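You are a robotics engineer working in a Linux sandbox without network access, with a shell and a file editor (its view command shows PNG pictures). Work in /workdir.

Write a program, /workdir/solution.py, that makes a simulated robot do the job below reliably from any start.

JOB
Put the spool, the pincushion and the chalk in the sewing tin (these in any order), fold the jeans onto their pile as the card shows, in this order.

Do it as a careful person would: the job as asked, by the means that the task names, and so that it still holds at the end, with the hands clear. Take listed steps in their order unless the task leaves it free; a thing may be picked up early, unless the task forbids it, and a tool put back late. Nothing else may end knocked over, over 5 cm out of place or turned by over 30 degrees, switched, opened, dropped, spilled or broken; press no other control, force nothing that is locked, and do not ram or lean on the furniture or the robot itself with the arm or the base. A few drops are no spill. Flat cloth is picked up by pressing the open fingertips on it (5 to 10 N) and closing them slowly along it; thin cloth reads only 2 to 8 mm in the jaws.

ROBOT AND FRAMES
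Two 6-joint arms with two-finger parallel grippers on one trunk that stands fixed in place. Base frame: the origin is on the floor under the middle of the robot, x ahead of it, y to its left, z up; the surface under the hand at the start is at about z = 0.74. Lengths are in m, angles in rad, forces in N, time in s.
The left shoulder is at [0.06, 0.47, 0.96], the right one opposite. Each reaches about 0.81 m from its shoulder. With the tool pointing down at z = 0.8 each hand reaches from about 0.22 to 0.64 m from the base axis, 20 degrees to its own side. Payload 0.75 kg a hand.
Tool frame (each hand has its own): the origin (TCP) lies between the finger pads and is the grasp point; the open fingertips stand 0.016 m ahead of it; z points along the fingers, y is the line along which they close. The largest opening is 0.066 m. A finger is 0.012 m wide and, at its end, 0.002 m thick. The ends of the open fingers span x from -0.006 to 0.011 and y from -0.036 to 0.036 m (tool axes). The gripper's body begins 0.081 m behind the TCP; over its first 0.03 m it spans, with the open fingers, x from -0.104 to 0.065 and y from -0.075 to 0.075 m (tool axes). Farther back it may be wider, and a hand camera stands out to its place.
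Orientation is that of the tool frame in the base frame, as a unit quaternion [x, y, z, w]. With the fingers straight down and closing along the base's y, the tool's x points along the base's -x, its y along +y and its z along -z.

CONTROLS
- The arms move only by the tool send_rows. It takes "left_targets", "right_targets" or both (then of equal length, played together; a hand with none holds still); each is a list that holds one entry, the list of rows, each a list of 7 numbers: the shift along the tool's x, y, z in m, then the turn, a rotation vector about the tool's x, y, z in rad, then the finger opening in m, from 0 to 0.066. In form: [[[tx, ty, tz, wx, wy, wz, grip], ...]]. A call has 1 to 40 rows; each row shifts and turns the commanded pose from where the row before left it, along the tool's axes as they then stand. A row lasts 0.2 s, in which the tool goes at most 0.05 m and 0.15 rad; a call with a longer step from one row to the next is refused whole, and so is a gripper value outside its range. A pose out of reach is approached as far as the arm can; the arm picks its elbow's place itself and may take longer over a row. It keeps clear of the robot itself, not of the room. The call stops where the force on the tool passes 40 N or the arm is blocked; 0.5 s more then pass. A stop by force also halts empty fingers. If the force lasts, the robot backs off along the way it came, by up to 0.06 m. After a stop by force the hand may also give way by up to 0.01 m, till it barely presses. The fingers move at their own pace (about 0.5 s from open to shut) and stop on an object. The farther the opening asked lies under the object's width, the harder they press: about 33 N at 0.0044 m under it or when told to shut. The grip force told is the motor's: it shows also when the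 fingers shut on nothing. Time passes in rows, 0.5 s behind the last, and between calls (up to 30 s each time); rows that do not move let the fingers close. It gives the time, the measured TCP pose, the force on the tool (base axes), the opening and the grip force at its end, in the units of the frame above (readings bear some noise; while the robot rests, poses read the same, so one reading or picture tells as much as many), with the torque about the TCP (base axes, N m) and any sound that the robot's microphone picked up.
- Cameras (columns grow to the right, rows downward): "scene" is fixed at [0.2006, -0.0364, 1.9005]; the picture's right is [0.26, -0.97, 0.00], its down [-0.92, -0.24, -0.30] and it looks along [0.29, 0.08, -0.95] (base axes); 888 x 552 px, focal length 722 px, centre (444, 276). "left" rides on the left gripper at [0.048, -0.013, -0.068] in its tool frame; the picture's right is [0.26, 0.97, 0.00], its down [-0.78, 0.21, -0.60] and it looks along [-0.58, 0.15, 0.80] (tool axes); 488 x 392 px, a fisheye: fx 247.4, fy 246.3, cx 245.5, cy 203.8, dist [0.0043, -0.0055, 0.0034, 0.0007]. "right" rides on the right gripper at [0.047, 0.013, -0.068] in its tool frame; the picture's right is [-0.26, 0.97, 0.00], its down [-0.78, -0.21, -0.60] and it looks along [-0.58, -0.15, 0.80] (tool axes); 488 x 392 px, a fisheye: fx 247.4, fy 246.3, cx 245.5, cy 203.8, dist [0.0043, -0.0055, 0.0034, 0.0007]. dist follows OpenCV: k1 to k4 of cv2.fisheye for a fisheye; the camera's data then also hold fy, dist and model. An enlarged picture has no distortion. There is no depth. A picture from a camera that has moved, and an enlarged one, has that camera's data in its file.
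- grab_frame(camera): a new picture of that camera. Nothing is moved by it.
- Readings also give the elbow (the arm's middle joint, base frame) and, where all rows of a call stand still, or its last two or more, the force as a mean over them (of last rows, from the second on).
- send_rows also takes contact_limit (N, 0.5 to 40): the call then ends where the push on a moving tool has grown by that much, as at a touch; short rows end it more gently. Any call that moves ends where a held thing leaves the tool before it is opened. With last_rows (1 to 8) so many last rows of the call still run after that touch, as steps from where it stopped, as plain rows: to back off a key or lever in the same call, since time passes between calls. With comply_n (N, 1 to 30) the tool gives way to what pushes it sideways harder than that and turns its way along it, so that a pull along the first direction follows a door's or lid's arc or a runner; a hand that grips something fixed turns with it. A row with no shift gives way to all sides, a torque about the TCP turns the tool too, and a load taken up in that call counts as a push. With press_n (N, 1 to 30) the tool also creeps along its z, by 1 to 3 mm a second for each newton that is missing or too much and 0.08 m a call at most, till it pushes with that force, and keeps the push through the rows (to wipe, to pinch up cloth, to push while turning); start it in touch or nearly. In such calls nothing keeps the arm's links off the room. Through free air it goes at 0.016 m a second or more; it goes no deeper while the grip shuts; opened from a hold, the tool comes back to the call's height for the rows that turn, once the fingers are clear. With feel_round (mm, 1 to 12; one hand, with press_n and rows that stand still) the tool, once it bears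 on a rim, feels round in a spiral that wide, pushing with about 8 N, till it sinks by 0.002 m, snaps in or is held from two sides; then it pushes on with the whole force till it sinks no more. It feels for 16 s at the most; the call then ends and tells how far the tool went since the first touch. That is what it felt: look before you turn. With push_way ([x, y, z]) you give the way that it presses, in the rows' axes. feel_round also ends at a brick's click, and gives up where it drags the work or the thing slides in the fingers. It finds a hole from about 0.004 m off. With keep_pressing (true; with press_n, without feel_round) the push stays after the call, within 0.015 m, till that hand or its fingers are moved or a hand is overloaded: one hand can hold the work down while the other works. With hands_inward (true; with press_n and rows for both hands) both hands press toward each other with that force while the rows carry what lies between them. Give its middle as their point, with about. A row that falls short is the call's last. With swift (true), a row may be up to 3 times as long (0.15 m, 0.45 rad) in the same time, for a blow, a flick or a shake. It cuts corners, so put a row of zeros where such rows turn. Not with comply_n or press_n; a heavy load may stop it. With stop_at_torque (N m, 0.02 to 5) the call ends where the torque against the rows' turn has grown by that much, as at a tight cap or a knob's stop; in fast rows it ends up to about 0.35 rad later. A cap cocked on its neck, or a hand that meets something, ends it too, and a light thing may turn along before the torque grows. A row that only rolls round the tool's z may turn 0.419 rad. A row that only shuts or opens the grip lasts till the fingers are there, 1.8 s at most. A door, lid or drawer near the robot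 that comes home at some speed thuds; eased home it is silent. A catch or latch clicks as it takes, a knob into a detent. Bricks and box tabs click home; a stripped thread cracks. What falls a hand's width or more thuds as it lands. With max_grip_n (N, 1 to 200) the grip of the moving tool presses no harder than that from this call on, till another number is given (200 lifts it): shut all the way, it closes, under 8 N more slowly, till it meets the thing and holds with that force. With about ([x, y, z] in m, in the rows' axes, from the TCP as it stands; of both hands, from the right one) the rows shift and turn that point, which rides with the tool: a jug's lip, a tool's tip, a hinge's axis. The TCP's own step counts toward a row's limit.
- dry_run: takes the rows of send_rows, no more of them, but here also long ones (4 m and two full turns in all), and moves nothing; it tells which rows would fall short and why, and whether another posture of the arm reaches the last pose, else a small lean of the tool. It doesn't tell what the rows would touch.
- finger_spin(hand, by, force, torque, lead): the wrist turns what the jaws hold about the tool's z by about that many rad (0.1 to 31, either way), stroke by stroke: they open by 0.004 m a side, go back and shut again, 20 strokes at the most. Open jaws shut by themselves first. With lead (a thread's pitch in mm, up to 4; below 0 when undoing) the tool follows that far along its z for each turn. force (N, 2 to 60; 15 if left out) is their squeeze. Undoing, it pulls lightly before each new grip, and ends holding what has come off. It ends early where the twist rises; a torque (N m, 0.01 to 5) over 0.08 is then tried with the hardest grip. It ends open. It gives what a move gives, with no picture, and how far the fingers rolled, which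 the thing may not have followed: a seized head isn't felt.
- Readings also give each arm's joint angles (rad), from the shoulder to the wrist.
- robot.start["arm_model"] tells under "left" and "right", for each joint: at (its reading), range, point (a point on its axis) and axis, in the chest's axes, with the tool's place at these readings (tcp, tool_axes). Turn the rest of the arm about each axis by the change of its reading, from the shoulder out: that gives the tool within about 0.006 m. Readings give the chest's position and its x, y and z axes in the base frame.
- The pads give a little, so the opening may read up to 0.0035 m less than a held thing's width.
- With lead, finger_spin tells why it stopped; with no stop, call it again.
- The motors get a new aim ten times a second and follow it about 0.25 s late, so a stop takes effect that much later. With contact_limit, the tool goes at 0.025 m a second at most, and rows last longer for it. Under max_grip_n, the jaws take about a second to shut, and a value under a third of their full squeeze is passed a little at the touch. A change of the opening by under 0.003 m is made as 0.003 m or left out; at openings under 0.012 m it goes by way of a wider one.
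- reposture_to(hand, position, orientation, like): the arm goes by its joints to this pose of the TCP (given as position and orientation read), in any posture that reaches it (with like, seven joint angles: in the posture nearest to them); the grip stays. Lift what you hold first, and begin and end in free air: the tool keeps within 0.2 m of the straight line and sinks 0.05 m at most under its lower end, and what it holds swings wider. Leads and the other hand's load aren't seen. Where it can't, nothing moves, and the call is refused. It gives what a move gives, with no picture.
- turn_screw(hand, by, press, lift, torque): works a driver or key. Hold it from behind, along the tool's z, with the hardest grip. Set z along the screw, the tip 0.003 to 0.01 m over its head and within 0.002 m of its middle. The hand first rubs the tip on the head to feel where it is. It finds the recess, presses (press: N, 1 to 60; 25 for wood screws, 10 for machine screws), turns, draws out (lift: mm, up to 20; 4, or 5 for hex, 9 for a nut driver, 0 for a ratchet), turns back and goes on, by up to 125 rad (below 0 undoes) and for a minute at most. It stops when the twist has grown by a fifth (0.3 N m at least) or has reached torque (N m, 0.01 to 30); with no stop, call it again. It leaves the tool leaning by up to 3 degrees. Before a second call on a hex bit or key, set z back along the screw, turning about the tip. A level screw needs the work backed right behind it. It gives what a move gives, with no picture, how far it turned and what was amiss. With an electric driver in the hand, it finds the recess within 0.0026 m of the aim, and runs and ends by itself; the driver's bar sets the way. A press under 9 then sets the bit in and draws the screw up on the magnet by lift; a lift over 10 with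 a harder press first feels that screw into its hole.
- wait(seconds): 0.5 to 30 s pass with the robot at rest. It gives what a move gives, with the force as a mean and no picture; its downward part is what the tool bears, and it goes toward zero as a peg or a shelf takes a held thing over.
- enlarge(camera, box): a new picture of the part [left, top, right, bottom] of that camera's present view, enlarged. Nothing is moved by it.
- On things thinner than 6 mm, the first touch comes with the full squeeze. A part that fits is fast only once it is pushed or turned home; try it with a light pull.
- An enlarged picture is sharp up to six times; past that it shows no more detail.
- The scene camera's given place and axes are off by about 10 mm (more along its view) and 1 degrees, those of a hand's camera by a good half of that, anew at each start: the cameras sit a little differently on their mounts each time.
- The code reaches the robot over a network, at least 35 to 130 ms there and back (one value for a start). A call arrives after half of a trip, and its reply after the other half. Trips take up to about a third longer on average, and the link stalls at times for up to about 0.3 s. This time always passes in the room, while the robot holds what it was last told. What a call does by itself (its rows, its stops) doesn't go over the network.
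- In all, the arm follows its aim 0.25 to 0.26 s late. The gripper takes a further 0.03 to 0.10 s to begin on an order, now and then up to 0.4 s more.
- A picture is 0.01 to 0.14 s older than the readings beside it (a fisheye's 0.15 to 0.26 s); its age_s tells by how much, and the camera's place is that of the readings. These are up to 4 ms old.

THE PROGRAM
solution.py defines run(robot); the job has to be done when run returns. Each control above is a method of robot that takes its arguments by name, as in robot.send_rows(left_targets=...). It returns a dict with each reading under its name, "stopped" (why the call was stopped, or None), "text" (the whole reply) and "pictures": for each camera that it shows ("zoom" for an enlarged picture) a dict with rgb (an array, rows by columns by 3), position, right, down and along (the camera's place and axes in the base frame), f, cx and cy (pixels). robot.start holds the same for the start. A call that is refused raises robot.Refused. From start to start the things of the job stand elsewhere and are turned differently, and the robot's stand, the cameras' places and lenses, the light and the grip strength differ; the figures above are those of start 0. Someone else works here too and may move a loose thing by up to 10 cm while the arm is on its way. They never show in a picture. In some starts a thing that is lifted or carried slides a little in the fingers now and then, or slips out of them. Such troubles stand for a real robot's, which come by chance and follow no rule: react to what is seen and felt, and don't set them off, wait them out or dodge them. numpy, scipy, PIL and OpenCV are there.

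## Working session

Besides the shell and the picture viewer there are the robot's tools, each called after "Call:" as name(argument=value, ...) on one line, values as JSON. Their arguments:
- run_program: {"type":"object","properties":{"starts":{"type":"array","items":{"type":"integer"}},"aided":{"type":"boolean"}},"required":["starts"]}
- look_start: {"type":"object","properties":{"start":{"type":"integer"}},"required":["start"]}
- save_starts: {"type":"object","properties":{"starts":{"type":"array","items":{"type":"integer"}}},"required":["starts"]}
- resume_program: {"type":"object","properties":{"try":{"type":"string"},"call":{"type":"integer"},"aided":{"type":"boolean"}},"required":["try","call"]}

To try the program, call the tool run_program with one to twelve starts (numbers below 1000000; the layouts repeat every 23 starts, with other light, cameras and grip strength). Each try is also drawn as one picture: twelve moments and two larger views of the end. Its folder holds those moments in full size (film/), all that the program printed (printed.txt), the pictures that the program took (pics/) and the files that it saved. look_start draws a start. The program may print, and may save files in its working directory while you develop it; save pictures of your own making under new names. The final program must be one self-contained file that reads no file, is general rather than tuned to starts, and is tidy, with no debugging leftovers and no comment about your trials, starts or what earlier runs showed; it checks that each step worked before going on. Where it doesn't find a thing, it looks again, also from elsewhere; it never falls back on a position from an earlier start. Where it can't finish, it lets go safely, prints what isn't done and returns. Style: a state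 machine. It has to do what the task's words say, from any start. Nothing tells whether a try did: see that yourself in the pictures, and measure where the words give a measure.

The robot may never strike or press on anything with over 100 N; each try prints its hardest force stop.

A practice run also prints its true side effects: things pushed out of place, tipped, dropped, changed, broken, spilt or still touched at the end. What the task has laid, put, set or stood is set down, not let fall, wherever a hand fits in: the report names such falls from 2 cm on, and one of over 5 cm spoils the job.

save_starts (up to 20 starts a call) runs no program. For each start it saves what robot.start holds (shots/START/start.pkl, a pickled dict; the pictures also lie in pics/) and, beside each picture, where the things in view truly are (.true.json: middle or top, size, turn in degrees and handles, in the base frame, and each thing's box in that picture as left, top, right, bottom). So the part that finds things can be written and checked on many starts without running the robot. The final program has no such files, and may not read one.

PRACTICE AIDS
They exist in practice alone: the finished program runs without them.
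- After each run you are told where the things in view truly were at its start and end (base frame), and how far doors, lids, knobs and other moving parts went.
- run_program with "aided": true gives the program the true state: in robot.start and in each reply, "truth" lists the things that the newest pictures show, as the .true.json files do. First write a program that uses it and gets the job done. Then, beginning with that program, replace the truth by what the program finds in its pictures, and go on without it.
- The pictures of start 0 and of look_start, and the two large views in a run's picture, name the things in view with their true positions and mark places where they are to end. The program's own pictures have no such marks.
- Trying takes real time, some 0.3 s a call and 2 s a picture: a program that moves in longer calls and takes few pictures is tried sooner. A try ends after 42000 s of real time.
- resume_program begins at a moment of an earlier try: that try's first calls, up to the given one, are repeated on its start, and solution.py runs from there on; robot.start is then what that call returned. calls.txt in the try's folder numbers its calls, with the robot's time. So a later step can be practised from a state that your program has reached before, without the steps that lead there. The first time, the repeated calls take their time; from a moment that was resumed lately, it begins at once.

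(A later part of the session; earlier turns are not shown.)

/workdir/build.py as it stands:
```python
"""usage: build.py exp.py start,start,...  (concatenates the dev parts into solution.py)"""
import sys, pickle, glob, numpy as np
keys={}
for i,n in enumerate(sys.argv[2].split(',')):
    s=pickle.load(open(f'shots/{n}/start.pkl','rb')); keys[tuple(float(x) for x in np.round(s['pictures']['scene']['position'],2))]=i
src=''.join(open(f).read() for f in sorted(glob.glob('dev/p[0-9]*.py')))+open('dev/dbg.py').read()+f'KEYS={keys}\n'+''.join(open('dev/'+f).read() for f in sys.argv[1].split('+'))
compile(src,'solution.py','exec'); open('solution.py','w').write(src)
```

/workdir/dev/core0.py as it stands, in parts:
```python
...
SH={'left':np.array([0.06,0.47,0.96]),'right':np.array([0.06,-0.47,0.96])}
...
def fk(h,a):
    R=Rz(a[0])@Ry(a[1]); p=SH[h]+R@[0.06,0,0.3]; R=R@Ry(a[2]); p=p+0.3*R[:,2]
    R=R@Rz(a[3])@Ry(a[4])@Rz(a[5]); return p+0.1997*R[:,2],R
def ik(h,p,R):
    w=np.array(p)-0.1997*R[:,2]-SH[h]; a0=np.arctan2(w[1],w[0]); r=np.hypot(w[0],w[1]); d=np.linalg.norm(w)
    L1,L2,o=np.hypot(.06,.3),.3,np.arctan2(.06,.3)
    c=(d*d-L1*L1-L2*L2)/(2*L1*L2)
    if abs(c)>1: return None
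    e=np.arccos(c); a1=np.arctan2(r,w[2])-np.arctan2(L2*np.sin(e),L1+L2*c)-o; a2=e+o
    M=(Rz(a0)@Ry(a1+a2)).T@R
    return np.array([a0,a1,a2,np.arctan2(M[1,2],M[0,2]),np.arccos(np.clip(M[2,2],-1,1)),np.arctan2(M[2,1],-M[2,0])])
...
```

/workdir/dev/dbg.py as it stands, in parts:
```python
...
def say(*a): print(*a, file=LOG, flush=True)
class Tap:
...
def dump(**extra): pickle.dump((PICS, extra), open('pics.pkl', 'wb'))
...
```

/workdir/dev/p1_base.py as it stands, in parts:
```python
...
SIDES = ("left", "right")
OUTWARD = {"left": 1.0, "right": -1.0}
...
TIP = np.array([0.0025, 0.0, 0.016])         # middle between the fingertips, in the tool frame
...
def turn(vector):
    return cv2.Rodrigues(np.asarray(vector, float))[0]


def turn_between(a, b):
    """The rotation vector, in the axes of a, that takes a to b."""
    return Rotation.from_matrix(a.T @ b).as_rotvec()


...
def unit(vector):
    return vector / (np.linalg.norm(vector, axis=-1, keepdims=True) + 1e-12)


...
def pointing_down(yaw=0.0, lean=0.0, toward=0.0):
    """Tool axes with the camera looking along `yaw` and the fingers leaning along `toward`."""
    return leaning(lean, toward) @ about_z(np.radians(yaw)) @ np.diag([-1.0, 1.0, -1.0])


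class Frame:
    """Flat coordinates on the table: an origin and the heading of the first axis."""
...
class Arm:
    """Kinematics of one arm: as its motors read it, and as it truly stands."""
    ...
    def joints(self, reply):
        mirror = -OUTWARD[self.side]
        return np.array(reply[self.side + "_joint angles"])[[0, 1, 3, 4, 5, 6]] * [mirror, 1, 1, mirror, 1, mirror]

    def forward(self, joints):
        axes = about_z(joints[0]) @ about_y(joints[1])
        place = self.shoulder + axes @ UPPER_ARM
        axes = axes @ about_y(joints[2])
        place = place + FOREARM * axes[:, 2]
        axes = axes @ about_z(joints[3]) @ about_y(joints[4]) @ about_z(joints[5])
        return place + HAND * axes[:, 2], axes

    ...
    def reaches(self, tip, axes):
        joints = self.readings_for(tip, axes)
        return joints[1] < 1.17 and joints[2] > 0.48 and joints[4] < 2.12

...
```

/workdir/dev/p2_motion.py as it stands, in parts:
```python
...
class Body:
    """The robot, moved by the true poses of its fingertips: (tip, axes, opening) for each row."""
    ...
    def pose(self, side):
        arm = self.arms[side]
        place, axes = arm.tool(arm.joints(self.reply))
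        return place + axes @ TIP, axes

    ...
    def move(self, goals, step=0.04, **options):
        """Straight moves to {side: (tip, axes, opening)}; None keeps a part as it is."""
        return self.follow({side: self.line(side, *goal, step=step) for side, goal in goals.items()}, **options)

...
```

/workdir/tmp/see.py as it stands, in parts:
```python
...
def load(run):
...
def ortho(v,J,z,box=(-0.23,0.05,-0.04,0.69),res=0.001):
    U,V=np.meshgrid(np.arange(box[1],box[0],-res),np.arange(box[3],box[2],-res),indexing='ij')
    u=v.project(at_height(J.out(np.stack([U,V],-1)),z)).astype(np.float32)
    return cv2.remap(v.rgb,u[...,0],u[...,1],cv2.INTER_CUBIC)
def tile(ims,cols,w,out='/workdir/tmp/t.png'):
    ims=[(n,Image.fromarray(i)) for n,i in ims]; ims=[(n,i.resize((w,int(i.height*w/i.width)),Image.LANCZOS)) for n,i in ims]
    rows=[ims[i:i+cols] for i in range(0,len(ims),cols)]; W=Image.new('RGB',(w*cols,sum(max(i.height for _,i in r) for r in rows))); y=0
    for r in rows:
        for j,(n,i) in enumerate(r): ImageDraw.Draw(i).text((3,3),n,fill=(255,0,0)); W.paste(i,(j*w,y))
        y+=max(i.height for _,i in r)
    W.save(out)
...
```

View /workdir/tmp/t.png

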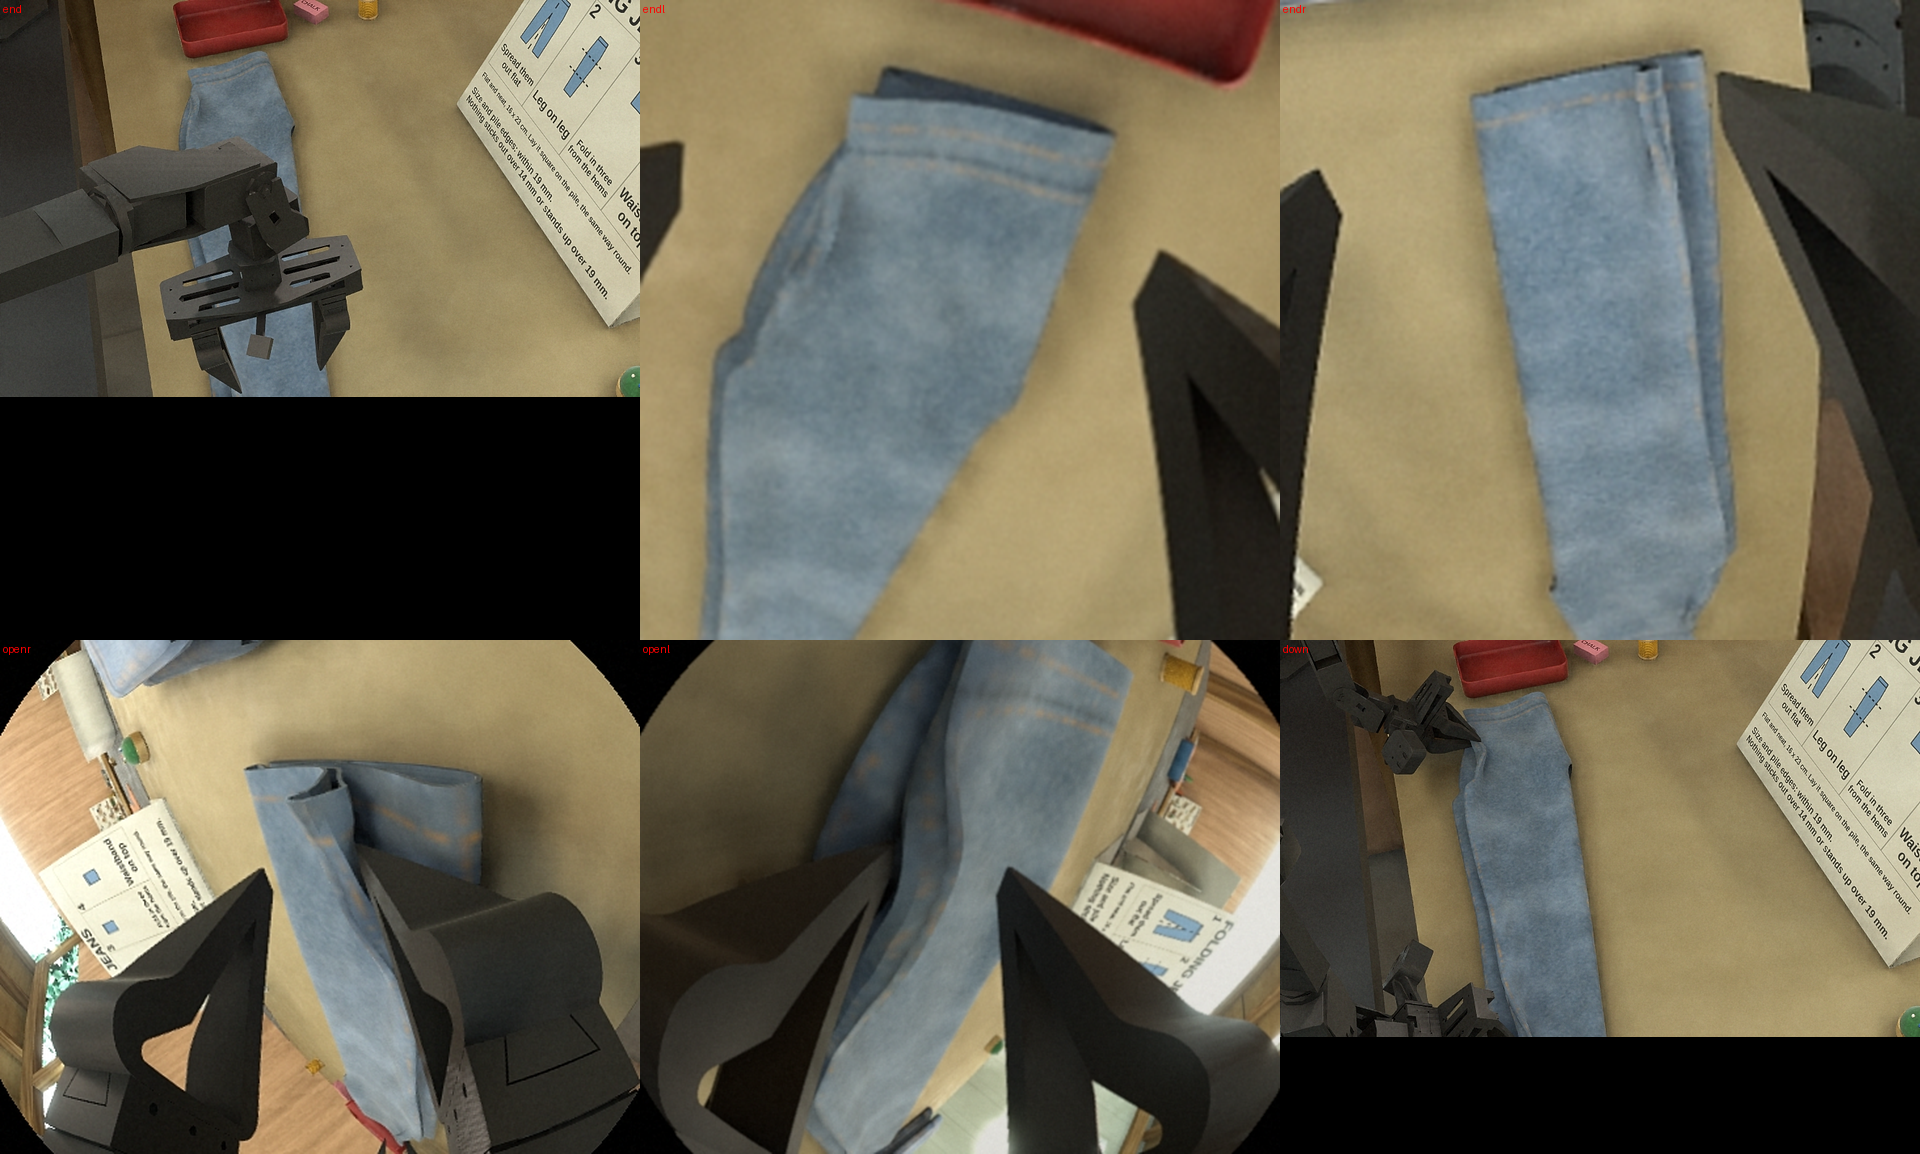

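```bash
cd /workdir && cat > dev/e5.py <<'EOF'
def probe(b,h,poses):
    arm=b.arms[h]; P=[arm.forward(arm.joints(b.reply))]+[(t-R@TIP,R) for t,R in poses]
    rows=[[*map(float,P[k][1].T@(P[k+1][0]-P[k][0])),*map(float,turn_between(P[k][1],P[k+1][1])),0.01] for k in range(len(poses))]
    r=b.robot.dry_run(**{h+'_targets':[rows]})
    return r.get(h+' hand would fall short'),r['text']
def run(robot):
    import re
    b=Body(Tap(robot))
    b.move({h:(np.r_[b.pose(h)[0][:2],0.99],) for h in SIDES})
    b.move({h:(np.array([0.42,0.33*OUTWARD[h],0.92]),pointing_down(0)) for h in SIDES})
    first=True
    for h,y in (('right',-0.36),('right',-0.25),('right',-0.1),('right',-0.47),('left',0.2),('left',0.05)):
        for yaw,lean,tow in ((90,0,0),(90,15,0),(90,25,0),(90,35,0),(90,50,0),(-90,0,0),(-90,35,0),(0,0,0),(0,35,-90),(0,50,-90),(0,35,90),(0,50,90),(180,0,0)):
            s=-OUTWARD[h]
            R=pointing_down(yaw*s,lean,tow*s); xs=np.arange(0.42,0.13,-0.01)
            short,text=probe(b,h,[(np.array([0.42,y,0.86]),R)]+[(np.array([x,y,0.752]),R) for x in xs])
            if first: say(text); first=False
            m=re.search(r'row (\d+): ([^;]*)',str(short))
            say(h,y,(yaw,lean,tow),(round(xs[int(m.group(1))-2],2) if int(m.group(1))>1 else 'first',m.group(2)) if m else str(short)[:150])
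EOF
python3 build.py e5.py 0
```

```text
(no output)
```

Call:
run_program(starts=[0])

```text
start 0: the program ran to its end; ended at 6 s after 80 calls; force stops 0; side effects: none; picture: runs/008_start0/film.png
truly, at the start (base frame, m): spool middle [0.655, 0.392, 0.76], turned 26.0 degrees; sewing tin top [0.43, 0.42, 0.744], turned -90.0 degrees; pincushion middle [0.732, -0.372, 0.757], turned -79.0 degrees; chalk middle [0.565, 0.421, 0.75], turned -58.0 degrees; blue jeans middle [0.47, -0.003, 0.744], its own corners (two of the hem, then the upper outer ends) [[0.282, -0.323, 0.749], [0.658, -0.323, 0.749], [0.597, 0.321, 0.748], [0.346, 0.321, 0.751]], the middle of its top edge [0.47, 0.322, 0.742], 100% lying open; sewing tin middle [0.43, 0.42, 0.757], turned -90.0 degrees; folded jeans middle [0.407, -0.48, 0.779], turned -98.0 degrees; folded jeans middle [0.404, -0.476, 0.753], turned -100.0 degrees
truly, at the end (base frame, m): spool middle [0.655, 0.392, 0.76], turned 26.0 degrees; sewing tin top [0.43, 0.42, 0.744], turned -90.0 degrees; pincushion middle [0.732, -0.372, 0.757], turned -79.0 degrees; chalk middle [0.565, 0.421, 0.75], turned -58.0 degrees; blue jeans middle [0.47, -0.003, 0.744], its own corners (two of the hem, then the upper outer ends) [[0.282, -0.323, 0.749], [0.658, -0.323, 0.749], [0.597, 0.321, 0.748], [0.346, 0.321, 0.751]], the middle of its top edge [0.47, 0.322, 0.742], 100% lying open; folded jeans middle [0.407, -0.48, 0.779], turned -98.0 degrees; sewing tin middle [0.43, 0.42, 0.757], turned -90.0 degrees; folded jeans middle [0.404, -0.476, 0.753], turned -100.0 degrees
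```

```bash
cd /workdir && cut -c1-260 runs/008_start0/log.txt
```

```text
right hand would fall short: row 22, 23, 24, 25, 26, 27, 28, 29, 30 (row 22: the arm would meet the robot's body; short by 0.012 m and 0.0 rad; no clear posture reaches the last pose from here)
right -0.36 (90, 0, 0) (np.float64(0.22), "the arm would meet the robot's body")
right -0.36 (90, 15, 0) (np.float64(0.26), "the arm would meet the robot's body")
right -0.36 (90, 25, 0) (np.float64(0.28), "the arm would meet the robot's body")
right -0.36 (90, 35, 0) (np.float64(0.29), "the arm would meet the robot's body")
right -0.36 (90, 50, 0) (np.float64(0.32), "the arm would meet the robot's body")
right -0.36 (-90, 0, 0) (np.float64(0.22), "the arm would meet the robot's body")
right -0.36 (-90, 35, 0) (np.float64(0.42), 'joint 6 at its end (1 is at the shoulder)')
right -0.36 (0, 0, 0) (np.float64(0.19), "the arm would meet the robot's body")
right -0.36 (0, 35, -90) (np.float64(0.23), "the arm would meet the robot's body")
right -0.36 (0, 50, -90) (np.float64(0.23), "the arm would meet the robot's body")
right -0.36 (0, 35, 90) (np.float64(0.22), "the arm would meet the robot's body")
right -0.36 (0, 50, 90) (np.float64(0.23), "the arm would meet the robot's body")
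right -0.36 (180, 0, 0) (np.float64(0.21), "the arm would meet the robot's body")
right -0.25 (90, 0, 0) (np.float64(0.22), "the arm would meet the robot's body")
right -0.25 (90, 15, 0) (np.float64(0.26), "the arm would meet the robot's body")
right -0.25 (90, 25, 0) (np.float64(0.28), "the arm would meet the robot's body")
right -0.25 (90, 35, 0) (np.float64(0.29), "the arm would meet the robot's body")
right -0.25 (90, 50, 0) (np.float64(0.32), "the arm would meet the robot's body")
right -0.25 (-90, 0, 0) (np.float64(0.22), "the arm would meet the robot's body")
right -0.25 (-90, 35, 0) (np.float64(0.42), 'joint 6 at its end (1 is at the shoulder)')
right -0.25 (0, 0, 0) (np.float64(0.19), "the arm would meet the robot's body")
right -0.25 (0, 35, -90) (np.float64(0.23), "the arm would meet the robot's body")
right -0.25 (0, 50, -90) (np.float64(0.22), "the arm would meet the robot's body")
right -0.25 (0, 35, 90) (np.float64(0.22), "the arm would meet the robot's body")
right -0.25 (0, 50, 90) (np.float64(0.23), "the arm would meet the robot's body")
right -0.25 (180, 0, 0) (np.float64(0.19), "the arm would meet the robot's body")
right -0.1 (90, 0, 0) (np.float64(0.22), "the arm would meet the robot's body")
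right -0.1 (90, 15, 0) (np.float64(0.26), "the arm would meet the robot's body")
right -0.1 (90, 25, 0) (np.float64(0.28), "the arm would meet the robot's body")
right -0.1 (90, 35, 0) (np.float64(0.29), "the arm would meet the robot's body")
right -0.1 (90, 50, 0) (np.float64(0.32), "the arm would meet the robot's body")
right -0.1 (-90, 0, 0) (np.float64(0.22), "the arm would meet the robot's body")
right -0.1 (-90, 35, 0) (np.float64(0.42), 'joint 6 at its end (1 is at the shoulder)')
right -0.1 (0, 0, 0) (np.float64(0.19), "the arm would meet the robot's body")
right -0.1 (0, 35, -90) ('first', 'the arm is stretched')
right -0.1 (0, 50, -90) ('first', 'joint 2, 5 at its end (1 is at the shoulder)')
right -0.1 (0, 35, 90) (np.float64(0.22), "the arm would meet the robot's body")
right -0.1 (0, 50, 90) (np.float64(0.23), "the arm would meet the robot's body")
right -0.1 (180, 0, 0) (np.float64(0.19), "the arm would meet the robot's body")
right -0.47 (90, 0, 0) (np.float64(0.23), "the arm would meet the robot's body")
right -0.47 (90, 15, 0) (np.float64(0.26), "the arm would meet the robot's body")
right -0.47 (90, 25, 0) (np.float64(0.28), "the arm would meet the robot's body")
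right -0.47 (90, 35, 0) (np.float64(0.42), "the arm can't take that pose from this posture")
right -0.47 (90, 50, 0) (np.float64(0.42), 'joint 4 at its end (1 is at the shoulder)')
right -0.47 (-90, 0, 0) (np.float64(0.23), "the arm would meet the robot's body")
right -0.47 (-90, 35, 0) (np.float64(0.29), "the arm would meet the robot's body")
right -0.47 (0, 0, 0) (np.float64(0.22), "the arm would meet the robot's body")
right -0.47 (0, 35, -90) (np.float64(0.23), "the arm would meet the robot's body")
right -0.47 (0, 50, -90) (np.float64(0.23), "the arm would meet the robot's body")
right -0.47 (0, 35, 90) (np.float64(0.22), "the arm would meet the robot's body")
right -0.47 (0, 50, 90) (np.float64(0.23), "the arm would meet the robot's body")
right -0.47 (180, 0, 0) ('first', 'joint 6 at its end (1 is at the shoulder)')
left 0.2 (90, 0, 0) (np.float64(0.23), "the arm would meet the robot's body")
left 0.2 (90, 15, 0) (np.float64(0.27), "the arm would meet the robot's body")
left 0.2 (90, 25, 0) (np.float64(0.28), "the arm would meet the robot's body")
left 0.2 (90, 35, 0) (np.float64(0.29), "the arm would meet the robot's body")
left 0.2 (90, 50, 0) (np.float64(0.32), "the arm would meet the robot's body")
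left 0.2 (-90, 0, 0) (np.float64(0.23), "the arm would meet the robot's body")
left 0.2 (-90, 35, 0) (np.float64(0.42), 'joint 6 at its end (1 is at the shoulder)')
left 0.2 (0, 0, 0) (np.float64(0.19), "the arm would meet the robot's body")
left 0.2 (0, 35, -90) (np.float64(0.23), "the arm would meet the robot's body")
left 0.2 (0, 50, -90) (np.float64(0.23), "the arm would meet the robot's body")
left 0.2 (0, 35, 90) (np.float64(0.22), "the arm would meet the robot's body")
left 0.2 (0, 50, 90) (np.float64(0.23), "the arm would meet the robot's body")
left 0.2 (180, 0, 0) ('first', 'joint 6 at its end (1 is at the shoulder)')
left 0.05 (90, 0, 0) (np.float64(0.23), "the arm would meet the robot's body")
left 0.05 (90, 15, 0) (np.float64(0.27), "the arm would meet the robot's body")
left 0.05 (90, 25, 0) (np.float64(0.28), "the arm would meet the robot's body")
left 0.05 (90, 35, 0) (np.float64(0.29), "the arm would meet the robot's body")
left 0.05 (90, 50, 0) (np.float64(0.33), "the arm would meet the robot's body")
left 0.05 (-90, 0, 0) (np.float64(0.23), "the arm would meet the robot's body")
left 0.05 (-90, 35, 0) (np.float64(0.42), 'joint 6 at its end (1 is at the shoulder)')
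left 0.05 (0, 0, 0) (np.float64(0.19), "the arm would meet the robot's body")
left 0.05 (0, 35, -90) ('first', 'the arm is stretched')
left 0.05 (0, 50, -90) ('first', 'the arm is stretched')
left 0.05 (0, 35, 90) (np.float64(0.22), "the arm would meet the robot's body")
left 0.05 (0, 50, 90) (np.float64(0.23), "the arm would meet the robot's body")
left 0.05 (180, 0, 0) ('first', 'joint 6 at its end (1 is at the shoulder)')
```

```bash
cd /workdir && python3 - <<'EOF'
import sys; sys.argv=['x']
exec(open('tmp/see.py').read().split("if __name__")[0])
ims=[]
for s in (0,3,4,6,14,15,26,29,38):
    vs,ex=load(f'007_start{s}'); J=Frame(*ex['J'])
    ims+=[(f'{s} '+open(f'runs/007_start{s}/log.txt').readline().strip(),vs['openr'].rgb[40:300,120:380]),('end',ortho(vs['endr'],J,0.752,(-0.23,-0.03,-0.03,0.17),0.0007))]
tile(ims,6,320)
EOF
```

```text
(no output)
```

View /workdir/tmp/t.png

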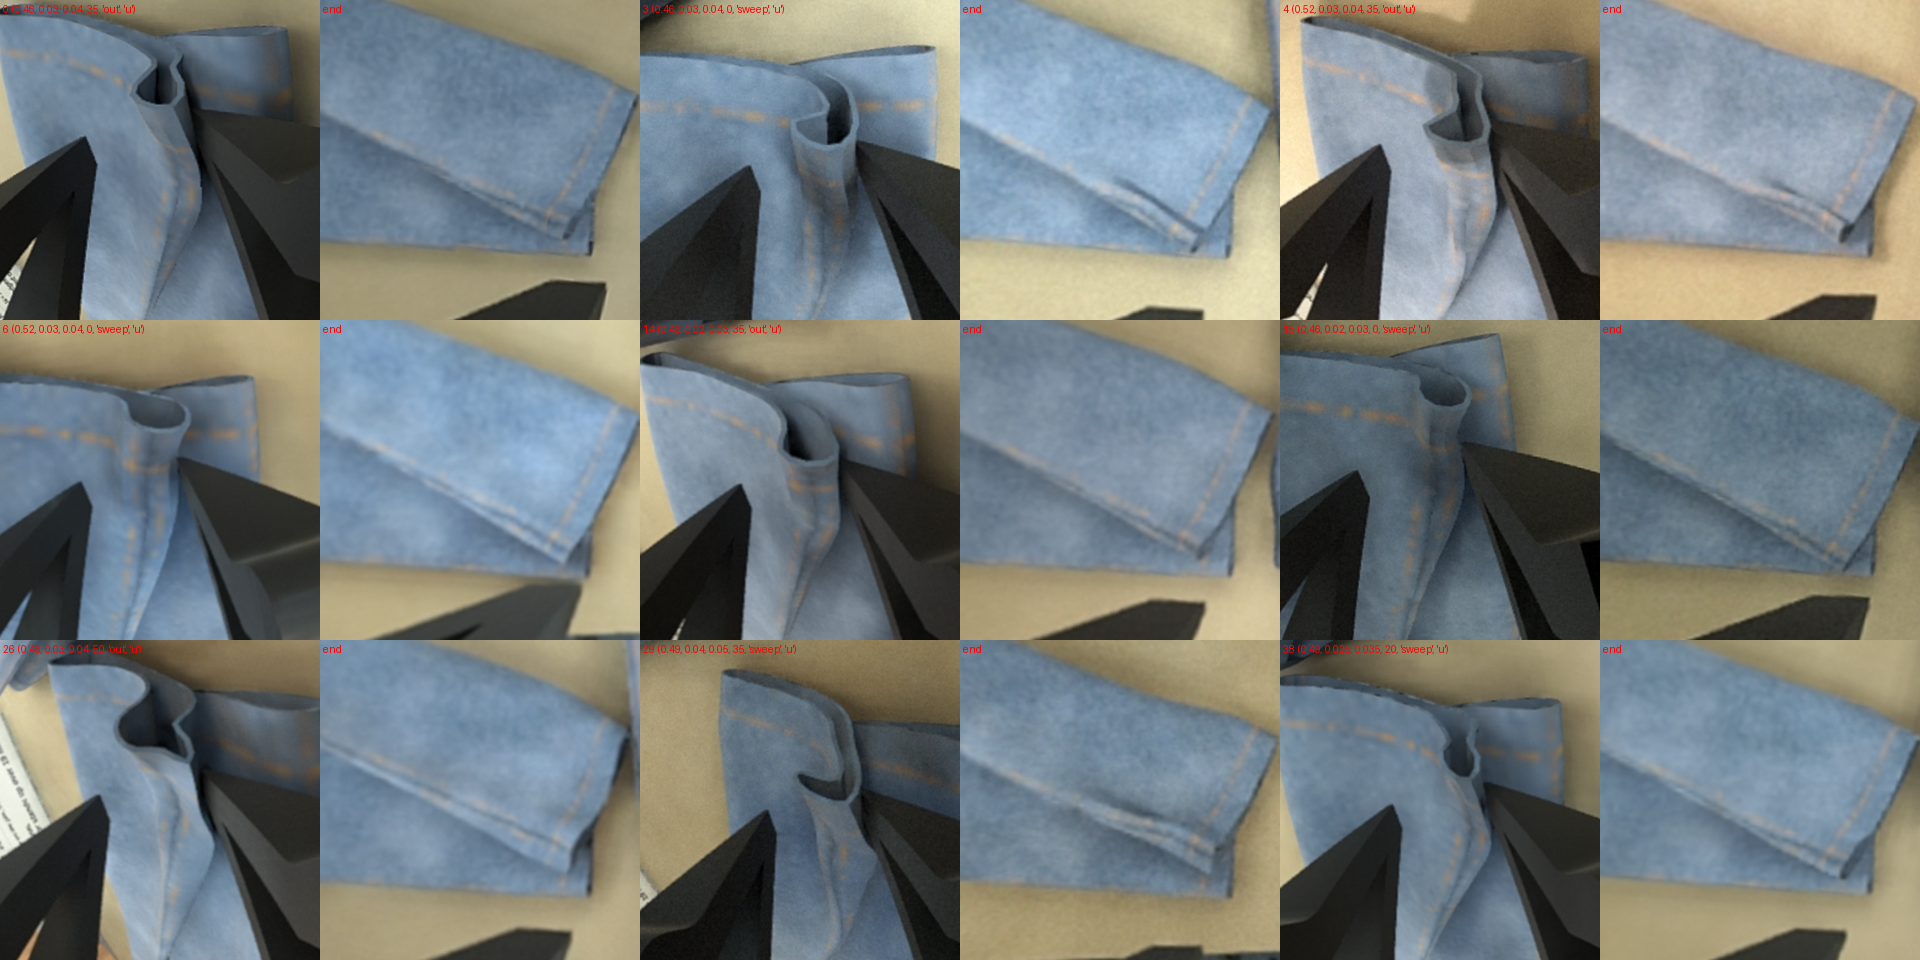

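```bash
cd /workdir && python3 - <<'EOF'
import sys; sys.argv=['x']
exec(open('tmp/see.py').read().split("if __name__")[0])
ims=[]
def grid(im,box,res):
    im=im.copy()
    for u in np.arange(-0.3,0.31,0.05):
        r=int((box[1]-u)/res)
        if 0<=r<im.shape[0]: im[r,::4]=(255,0,0)
        c=int((box[3]-u)/res)
        if 0<=c<im.shape[1]: im[::4,c]=(255,0,0)
    return im
for s,c,yaw in ((23,(0.408,-0.479),-8),(3,(0.412,-0.443),8),(15,(0.412,-0.412),-10)):
    vs,ex=load(f'007_start{s}')
    for t in ('endr','cal0r'):
        box=(-0.16,0.16,-0.14,0.14)
        ims.append((f'{s} {t}',grid(ortho(vs[t],Frame(c,yaw),0.788,box,0.0006),box,0.0006)))
vs,ex=load('007_start23'); J=Frame(*ex['J'])
box=(-0.25,0.07,0.3,0.72)
ims.append(('piece',ortho(vs['endl'],J,0.748,box,0.0006)))
tile(ims[:6],6,320)
a=np.array(Image.open('tmp/t.png'))
import pickle
s=pickle.load(open('shots/5/start.pkl','rb'))
tile([('',a)]+[('',np.array(Image.open('runs/007_start23/film/11_41s.png').convert('RGB'))) ][:0],1,1920)
EOF
ls runs/007_start23/film pics start0/pics | head -40
```

```text
pics:

runs/007_start23/film:
00_0s.png
01_5s.png
02_5s.png
03_12s.png
04_20s.png
05_20s.png
06_28s.png
07_28s.png
08_34s.png
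09_39s.png
10_39s.png
11_42s.png

start0/pics:
000_left.json
000_left.png
000_right.json
000_right.png
000_scene.json
000_scene.pngTraceback (most recent call last):
  File "<stdin>", line 24, in <module>
    fp = builtins.open(filename, "rb")
FileNotFoundError: [Errno 2] No such file or directory: 'runs/007_start23/film/11_41s.png'
```

View /workdir/tmp/t.png

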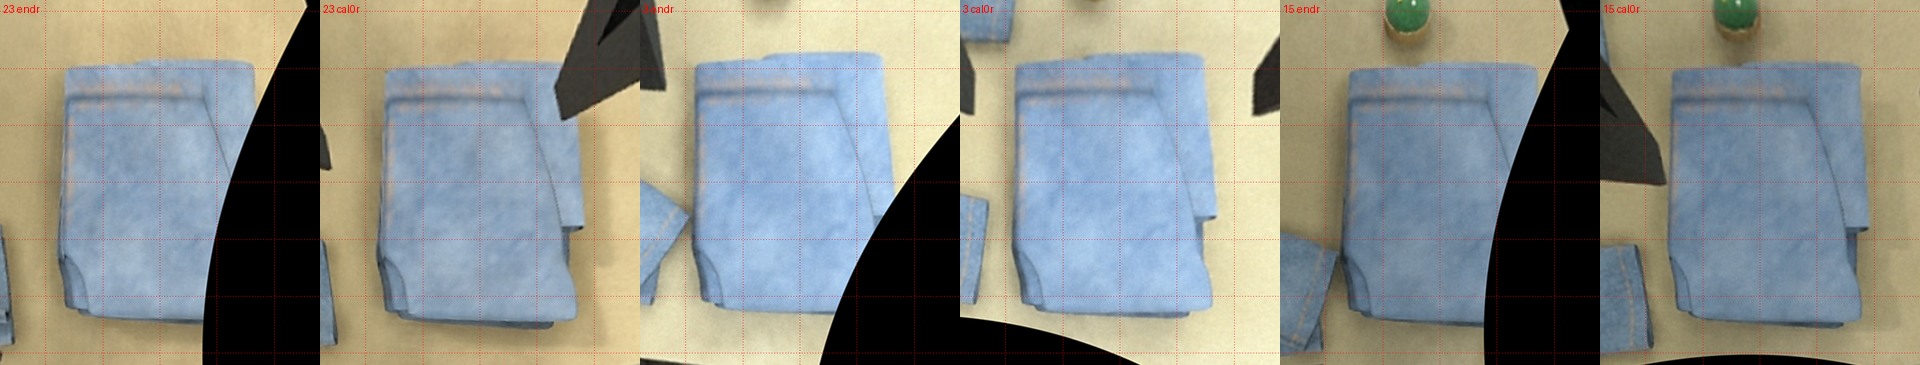

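```bash
cd /workdir && cat tmp/trail.py; cat dev/e2.py; cat dev/core0.py | head -70
```

```text
import pickle
exec(open('dev/core0.py').read())
from scipy.optimize import least_squares
out=pickle.load(open('tmp/poses.pkl','rb'))
for n,res in out.items():
    s=pickle.load(open(f'shots/{n}/start.pkl','rb'))
    for h in SH:
        E=[e for e in res if e['h']==h]
        p0=np.array(s[h+'_position']);R0=Rot.from_quat(s[h+'_orientation']).as_matrix()
        A=np.array([ik(h,np.array(e['r'][h+'_position']),Rot.from_quat(e['r'][h+'_orientation']).as_matrix()) for e in E])
        def errs(x):
            Q=rv(x[3:6]); C=[ik(h,p0+x[:3]+Q@(e['cmd'][0]-p0),Q@e['cmd'][1]) for e in E]
            C=np.array([c if c is not None else a for c,a in zip(C,A)])
            D=[]
            for i in range(1,len(E)):
                pa,Ra=E[i-1]['cmd'];pb,Rb=E[i]['cmd']; w=Rot.from_matrix(Ra.T@Rb).as_rotvec()
                path=np.array([ik(h,pa+(pb-pa)*t,Ra@rv(w*t)) for t in np.linspace(0,1,20)])
                D.append(path)
            return (A-C)[1:],np.array(D),A[1:]
        _,D,_=errs(np.zeros(6))
        def model(x):
            e,_,a=(None,None,None)
            Q=rv(x[3:6]); C=[ik(h,p0+x[:3]+Q@(e_['cmd'][0]-p0),Q@e_['cmd'][1]) for e_ in E]
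            C=np.array([c if c is not None else a for c,a in zip(C,A)])
            st=np.zeros(6); pr=[]
            for path in D:
                dl=x[6:12].copy()
                for d in np.diff(path,axis=0): st=np.clip(st-d,-abs(dl),abs(dl))
                pr.append(st.copy())
            a=A[1:]; g=np.zeros_like(a); fa=np.sin(a[:,1]+a[:,2]); g[:,1]=x[12]*(np.sin(a[:,1]+.2)+fa); g[:,2]=x[13]*fa; g[:,4]=x[14]*np.sin(a[:,1]+a[:,2]+a[:,4])
            return (A-C)[1:]-np.array(pr)-g
        o=least_squares(lambda x:np.r_[model(x).ravel()/0.003,x[:3]/.005,x[3:6]/.02],np.r_[np.zeros(6),np.full(6,.005),0,0,0],loss='soft_l1')
        print(n,h[0],'init',np.round(o.x[:3]*1000,1),np.round(np.degrees(o.x[3:6]),1),'fric',np.round(abs(o.x[6:12])*1000,1),'grav',np.round(o.x[12:]*1000,1),'res',np.round(model(o.x).std(0)*1000,1))
def run(robot):
    b=Bot(robot); t0=time.time(); rng=np.random.default_rng(int(abs(robot.start['left_position'][0])*1e4))
    park={'left':np.array([0.30,0.55,1.02]),'right':np.array([0.30,-0.62,1.02])}
    b.send({h:b.line(h,park[h],down(0,0)) for h in SH}); b.show('park')
    b.pic('scene'); truth=b.r['truth']
    for h in SH:
        m=-MIR[h]; k=0
        while k<22:
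            p=np.array([rng.uniform(0.27,0.5),m*rng.uniform(-0.05,0.4),rng.uniform(0.85,1.05)])
            if h=='right' and p[1]<-0.25 and p[2]<0.9: continue
            look=np.degrees(np.arctan2(-p[1]+m*0.05,0.55-p[0]))
            R=down(look+rng.uniform(-35,35),rng.uniform(-30,30),azim(h,p)+rng.uniform(-60,60))
            ax=R@[-0.58,0.15*m,0.8]; c=p+R@[0.048,0,-0.068]; hit=c+ax*(c[2]-0.745)/-ax[2]
            if ax[2]>-0.55 or abs(hit[0]-0.47)>0.13 or abs(hit[1])>0.25: continue
            path=b.line(h,p,R)
            if not all(ok(h,q,Q) for q,Q,g in path): continue
            b.send({h:path+path[-1:]*2}); b.show('p%d'%k,[h]); b.pic(h,b.cmd[h]); k+=1
            if b.r['stopped']: return
        b.go(h,park[h],down(0,0))
    print(t0,time.time()-t0)
    b.save()
import numpy as np, time, pickle
from scipy.spatial.transform import Rotation as Rot
np.set_printoptions(precision=4, suppress=True, linewidth=160)
SH={'left':np.array([0.06,0.47,0.96]),'right':np.array([0.06,-0.47,0.96])}
OPEN=0.066
def rv(v): return Rot.from_rotvec(v).as_matrix()
def down(yaw=0.0, tilt=0.0, toward=0.0):
    """yaw: heading of the camera-less side (-x of tool); tilt: lean of the fingers toward heading `toward` (degrees)."""
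    R=rv([0,0,np.radians(yaw)])@np.diag([-1.,1,-1])
    a=np.radians(toward)
    return rv(np.radians(tilt)*np.array([np.sin(a),-np.cos(a),0]))@R
def azim(h,p): return np.degrees(np.arctan2(p[1]-SH[h][1],p[0]-SH[h][0]))
class Bot:
    def __init__(s,robot,cmd=None):
        s.robot=robot; s.r=robot.start; s.log=[]
        s.cmd={h:s.pose(h) for h in SH}
        s.grip={h:OPEN for h in SH}
        for h in SH:
            if s.r[h+'_grip_force']>3 or s.r[h+'_gripper_width']<0.012: s.grip[h]=0.0
            else: s.grip[h]=min(OPEN,s.r[h+'_gripper_width'])
    def pose(s,h): return np.array(s.r[h+'_position']),Rot.from_quat(s.r[h+'_orientation']).as_matrix()
    def show(s,tag,hs=SH):
        for h in hs:
            p,R=s.pose(h); c,C=s.cmd[h]
            print(f"{tag:10s} t={s.r['clock']:.1f} {h[0]} p={p} err={np.round((p-c)*1000,1)} rot={np.round(np.degrees(Rot.from_matrix(R@C.T).as_rotvec()),1)} F={s.r[h+'_ft_force']} w={s.r[h+'_gripper_width']} g={s.r[h+'_grip_force']}", s.r['stopped'] or '')
    def jeans(s):
        for t in s.r.get('truth',[]):
            if t['name']=='blue jeans': print('   jeans',{k:v for k,v in t.items() if k not in('name','box')})
    def send(s,paths,**kw):
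        n=max(len(v) for v in paths.values())
        for i0 in range(0,n,40):
            a={}
            for h,path in paths.items():
                path=path+[path[-1]]*(n-len(path))
                rows=[];p,R=s.cmd[h]
                for q,Q,g in path[i0:i0+40]:
                    rows.append([*map(float,R.T@(q-p)),*map(float,Rot.from_matrix(R.T@Q).as_rotvec()),float(g)]); p,R=q,Q
                a[h+'_targets']=[rows]; s.cmd[h]=(p,R); s.grip[h]=g
            s.r=s.robot.send_rows(**a,**kw)
            if s.r['stopped']: break
        return s.r
    def line(s,h,p=None,R=None,g=None,step=0.04,n=None,start=None):
        p0,R0=start or s.cmd[h]
        p=p0 if p is None else np.array(p,float); R=R0 if R is None else R
        w=Rot.from_matrix(R0.T@R).as_rotvec()
        n=n or max(1,int(np.ceil(max(np.linalg.norm(p-p0)/step,np.linalg.norm(w)/0.14))))
        g=s.grip[h] if g is None else g
        return [(p0+(p-p0)*k/n,R0@rv(w*k/n),g) for k in range(1,n+1)]
    def go(s,h,p=None,R=None,g=None,step=0.04,**kw):
        return s.send({h:s.line(h,p,R,g,step)},**kw)
    def pic(s,cam,tag=None):
        r=s.robot.grab_frame(camera=cam)
        s.log.append((tag,cam,{k:v for k,v in s.r.items() if k not in('pictures','text')},r['pictures'][cam]))
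        if 'truth' in r: s.r['truth']=r['truth']
        return r['pictures'][cam]
    def save(s): pickle.dump(s.log,open('log.pkl','wb'))
MIR={'left':-1,'right':1}
def Ry(a): c,s=np.cos(a),np.sin(a); return np.array([[c,0,s],[0,1,0],[-s,0,c]])
def Rz(a): c,s=np.cos(a),np.sin(a); return np.array([[c,-s,0],[s,c,0],[0,0,1]])
def fk(h,a):
    R=Rz(a[0])@Ry(a[1]); p=SH[h]+R@[0.06,0,0.3]; R=R@Ry(a[2]); p=p+0.3*R[:,2]
    R=R@Rz(a[3])@Ry(a[4])@Rz(a[5]); return p+0.1997*R[:,2],R
def ik(h,p,R):
    w=np.array(p)-0.1997*R[:,2]-SH[h]; a0=np.arctan2(w[1],w[0]); r=np.hypot(w[0],w[1]); d=np.linalg.norm(w)
    L1,L2,o=np.hypot(.06,.3),.3,np.arctan2(.06,.3)
    c=(d*d-L1*L1-L2*L2)/(2*L1*L2)
    if abs(c)>1: return None
    e=np.arccos(c); a1=np.arctan2(r,w[2])-np.arctan2(L2*np.sin(e),L1+L2*c)-o; a2=e+o
    M=(Rz(a0)@Ry(a1+a2)).T@R
    return np.array([a0,a1,a2,np.arctan2(M[1,2],M[0,2]),np.arccos(np.clip(M[2,2],-1,1)),np.arctan2(M[2,1],-M[2,0])])
```

```bash
cd /workdir && python3 tmp/trail.py; cat > tmp/wrench.py <<'EOF'
import pickle
exec(open('dev/core0.py').read())
out=pickle.load(open('tmp/poses.pkl','rb'))
def jac(h,a):
    p,R=fk(h,a); J=np.zeros((6,6))
    for j in range(6):
        d=np.zeros(6); d[j]=1e-5; q,Q=fk(h,a+d); J[:3,j]=(q-p)/1e-5; J[3:,j]=Rot.from_matrix(Q@R.T).as_rotvec()/1e-5
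    return J
for n,res in out.items():
    for h in SH:
        E=[e for e in res if e['h']==h]
        A=np.array([ik(h,np.array(e['r'][h+'_position']),Rot.from_quat(e['r'][h+'_orientation']).as_matrix()) for e in E])
        C=np.array([ik(h,*e['cmd']) if ik(h,*e['cmd']) is not None else a for e,a in zip(E,A)])
        T=np.array([jac(h,a).T@np.r_[e['r'][h+'_ft_force'],e['r'][h+'_wrist_torque']] for e,a in zip(E,A)])
        if n==0 and h=='left': print(np.c_[np.round((A-C)*1000),np.round(T,2)])
        row=[]
        for j in range(6):
            fa=np.sin(A[:,1]+A[:,2]); G={1:np.sin(A[:,1]+.2)+fa,2:fa}.get(j,0*fa)
            X=np.c_[T[:,j],G,np.ones(len(T))]; c=np.linalg.lstsq(X,(A-C)[:,j],rcond=None)[0]
            row.append(f"{c[0]*1000:6.1f},{c[1]*1000:4.1f} r{((A-C)[:,j]-X@c).std()*1000:.1f} m{np.median(abs(T[:,j])):.2f}")
        print(n,h[0],' | '.join(row))
EOF
python3 tmp/wrench.py
```

```text
0 l init [ 1.9 -0.2  5.5] [-0.1 -1.  -0.2] fric [ 1.  13.5  8.2  3.6  6.3  4.5] grav [10.6  8.  -0.2] res [ 2.3  7.6 11.9  3.1  5.7  5.3]
0 r init [-0.6 -0.9  5. ] [-0.4 -0.6 -0.1] fric [ 0.5 11.1  4.5  2.5  4.8  3.1] grav [ 13.6   0.7 -13.3] res [2.6 5.1 9.6 1.9 4.4 2.5]
1 l init [0.6 0.6 5.6] [-0.4 -0.7 -0. ] fric [ 0.  12.3  7.4  2.3  2.7  3.6] grav [12.6  3.8 15.8] res [4.1 4.3 6.1 2.  3.5 3.5]
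1 r init [0.9 0.2 6.5] [-0.7 -0.8  0. ] fric [ 1.3 11.3  5.6  4.2  3.6  2.4] grav [  9.5   4.3 -12. ] res [3.  5.2 7.9 3.6 6.5 4.7]
3 l init [ 0.3 -0.2  5.3] [-0.2 -0.8  0.1] fric [ 1.8 11.6  5.2  3.3  5.6  4.9] grav [11.   1.9  4.3] res [ 3.6  7.2 15.4  2.5 10.6  4.7]
3 r init [0.9 2.5 8.6] [ 1.1 -0.8  0.2] fric [ 1.3 12.4 10.4  2.4  4.2  2.8] grav [ 8.1 12.9  9.6] res [3.1 4.9 6.2 1.5 6.3 4.4]
8 l init [-0.4  1.6  3.9] [ 0.9 -0.2  0.2] fric [ 1.  12.3  7.3  3.3  1.5  3.9] grav [ 8.7  8.6 15.8] res [3.1 4.2 5.2 2.5 4.1 3.1]
8 r init [ 3.7 -0.5  5.9] [-0.2 -1.   0.2] fric [ 1.8 12.8  9.3  3.7  5.1  4.4] grav [10.2 10.9 -3.3] res [3.1 4.8 8.6 3.2 4.6 5.1]
[[ -1.    -4.     7.     8.    -1.    -2.    -0.21   1.39   3.19   0.14   1.88   0.01]
 [ -2.    10.   -12.    10.     8.     3.     0.2    1.52   3.01  -0.18   2.6    0.03]
 [  3.    28.    -3.    10.     6.    -3.     0.23  -0.5   -3.29   0.13  -2.41  -0.05]
 [  2.    19.    -7.     4.     1.    -4.    -0.     0.14  -2.24  -0.02  -1.77   0.03]
 [ -1.    -6.    17.    14.    -9.     4.     0.13   0.56   2.55   0.23   1.9   -0.04]
 [  2.    -1.     5.    20.     1.   -16.    -0.42  -1.26  -1.28  -0.01  -0.33  -0.05]
 [ -3.    -3.    -0.     2.     7.    -9.     0.15  -0.     0.98  -0.02   0.9   -0.03]
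 [  6.    19.   -12.     5.    11.     5.     0.43   0.02  -2.29   0.15  -1.54   0.02]
 [ -5.    -4.     3.     8.     0.    -2.    -0.5    0.54   2.31   0.02   1.48  -0.  ]
 [ -2.    -3.     2.     2.     1.    -7.     0.1    0.9    2.77   0.07   1.85  -0.02]
 [  1.    16.    -8.     5.    11.    -4.     0.33   0.16  -2.26   0.19  -1.54  -0.01]
 [ -7.    19.   -13.    16.     8.   -17.     0.03   0.13  -2.24   0.09  -1.4    0.04]
 [  1.    -1.     2.    13.    10.    -0.     0.04   0.64   2.66   0.14   1.96   0.04]
 [ -1.     6.   -13.     2.     6.    -3.    -0.07   1.68   2.96  -0.1    2.53   0.02]
 [  0.    27.   -24.    10.    15.    -6.     0.75  -0.96  -2.4    0.07  -2.11  -0.  ]
 [ -1.    22.    -5.     7.     3.     6.     0.02   0.13  -2.46  -0.11  -1.43  -0.06]
 [ -5.    -4.    16.    10.    -8.    -0.    -0.22   1.22   3.06   0.07   2.01   0.  ]
 [ -7.    -2.    14.     8.    -8.     8.     0.32   1.5    3.03  -0.05   2.38   0.02]
 [ -0.    26.   -38.     7.    25.    14.     0.65   1.66   3.18  -0.17   2.96   0.01]
 [ -1.     1.     3.     9.    -7.    -3.    -0.21  -0.15  -2.44  -0.05  -1.7    0.04]
 [ -1.   -18.    23.     6.   -13.    -7.     0.15   0.1    1.93   0.06   0.95   0.03]
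 [ -1.    -5.    10.    13.    -7.     8.    -0.01   0.47   1.53  -0.07   1.72  -0.04]]
0 l    2.5, 0.0 r2.8 m0.20 |   -5.3,12.6 r12.1 m0.55 |    2.7,-100.2 r12.9 m2.45 |    5.0, 0.0 r4.5 m0.08 |   -0.7, 0.0 r8.8 m1.81 |   -2.8, 0.0 r7.3 m0.03
0 r    2.4, 0.0 r3.9 m0.22 |   -8.0, 2.6 r9.0 m0.62 |    1.8,-40.7 r9.6 m2.45 |    8.5, 0.0 r3.1 m0.08 |   -1.1, 0.0 r5.6 m1.70 |   35.3, 0.0 r4.6 m0.03
1 l   -2.4, 0.0 r4.0 m0.30 |    1.6,-5.0 r10.7 m0.61 |    2.4,-1.8 r7.2 m2.40 |   -0.0, 0.0 r3.7 m0.15 |   -1.0, 0.0 r5.0 m1.41 |   38.2, 0.0 r4.5 m0.03
1 r    0.6, 0.0 r3.7 m0.19 |   -9.7, 8.6 r10.3 m0.33 |    3.0,-3.6 r7.8 m2.29 |    6.5, 0.0 r5.4 m0.12 |   -1.1, 0.0 r6.7 m1.43 |    2.9, 0.0 r7.3 m0.02
3 l    4.9, 0.0 r3.9 m0.24 |    5.1,-9.9 r11.8 m0.69 |    0.6,-38.6 r16.2 m2.15 |    5.8, 0.0 r5.0 m0.09 |    1.4, 0.0 r11.4 m1.39 |   45.7, 0.0 r7.2 m0.03
3 r    1.6, 0.0 r4.2 m0.15 |   -9.0, 4.2 r10.7 m0.71 |    2.7,-12.2 r11.2 m2.47 |    9.8, 0.0 r5.9 m0.10 |   -1.2, 0.0 r7.5 m1.60 |  105.0, 0.0 r6.9 m0.03
8 l    2.1, 0.0 r3.9 m0.24 |   -9.0, 5.0 r8.3 m0.67 |    2.8,37.0 r5.4 m2.67 |   12.1, 0.0 r4.8 m0.10 |   -0.9, 0.0 r6.1 m1.68 |  -12.9, 0.0 r5.9 m0.01
8 r   -2.1, 0.0 r3.7 m0.28 |    0.5,-16.2 r11.0 m0.52 |    2.5,23.1 r11.6 m2.21 |   15.8, 0.0 r4.5 m0.11 |   -0.9, 0.0 r6.7 m1.44 |  -35.1, 0.0 r6.5 m0.03
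```

```bash
cd /workdir && cat > dev/e2b.py <<'EOF'
def run(robot):
    rng=np.random.default_rng(1); arms={h:Arm(h,robot.start) for h in SIDES}
    cmd={h:arms[h].forward(arms[h].joints(robot.start)) for h in SIDES}; log=[]
    def go(goals,n=None,grip=0.03):
        rows={};paths={}
        n=n or int(max(max(np.linalg.norm(goals[h][0]-cmd[h][0])/0.04,np.linalg.norm(turn_between(cmd[h][1],goals[h][1]))/0.13) for h in SIDES))+1
        for h in SIDES:
            p,R=cmd[h]; d=(goals[h][0]-p)/n; w=turn_between(R,goals[h][1])/n; rows[h]=[]; paths[h]=[]
            for k in range(n):
                rows[h].append([*map(float,R.T@d),*map(float,w),grip]); p=p+d; R=R@turn(w); paths[h].append((p,R))
            cmd[h]=(p,R)
        r=robot.send_rows(left_targets=[rows['left']],right_targets=[rows['right']])
        log.append((paths,{k:v for k,v in r.items() if k!='pictures'}))
    go({h:(np.r_[cmd[h][0][:2],0.99],cmd[h][1]) for h in SIDES})
    go({h:(np.array([0.4,0.3*OUTWARD[h],0.95]),pointing_down(0)) for h in SIDES})
    yaw={h:0 for h in SIDES}
    for i in range(150):
        goals={}
        for h in SIDES:
            while True:
                d=unit(rng.normal(size=3)*rng.choice([[1,1,1],[1,1,0],[0,0,1]]))*rng.choice([0.005,0.012,0.025,0.05,0.1]); p=cmd[h][0]+d
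                y=np.clip(yaw[h]+rng.choice([0,0,0,1])*rng.uniform(-30,30),-70,70); R=pointing_down(y)
                if 0.28<p[0]<0.6 and 0.16<p[1]*OUTWARD[h]<0.4 and 0.845<p[2]<0.93+0.03*(i<3) and arms[h].reaches(p+[0.02,-0.02*OUTWARD[h],0],R): break
            goals[h]=(p,R); yaw[h]=y
        go(goals)
    pickle.dump(log,open('log.pkl','wb'))
EOF
python3 build.py e2b.py 0
```

```text
(no output)
```

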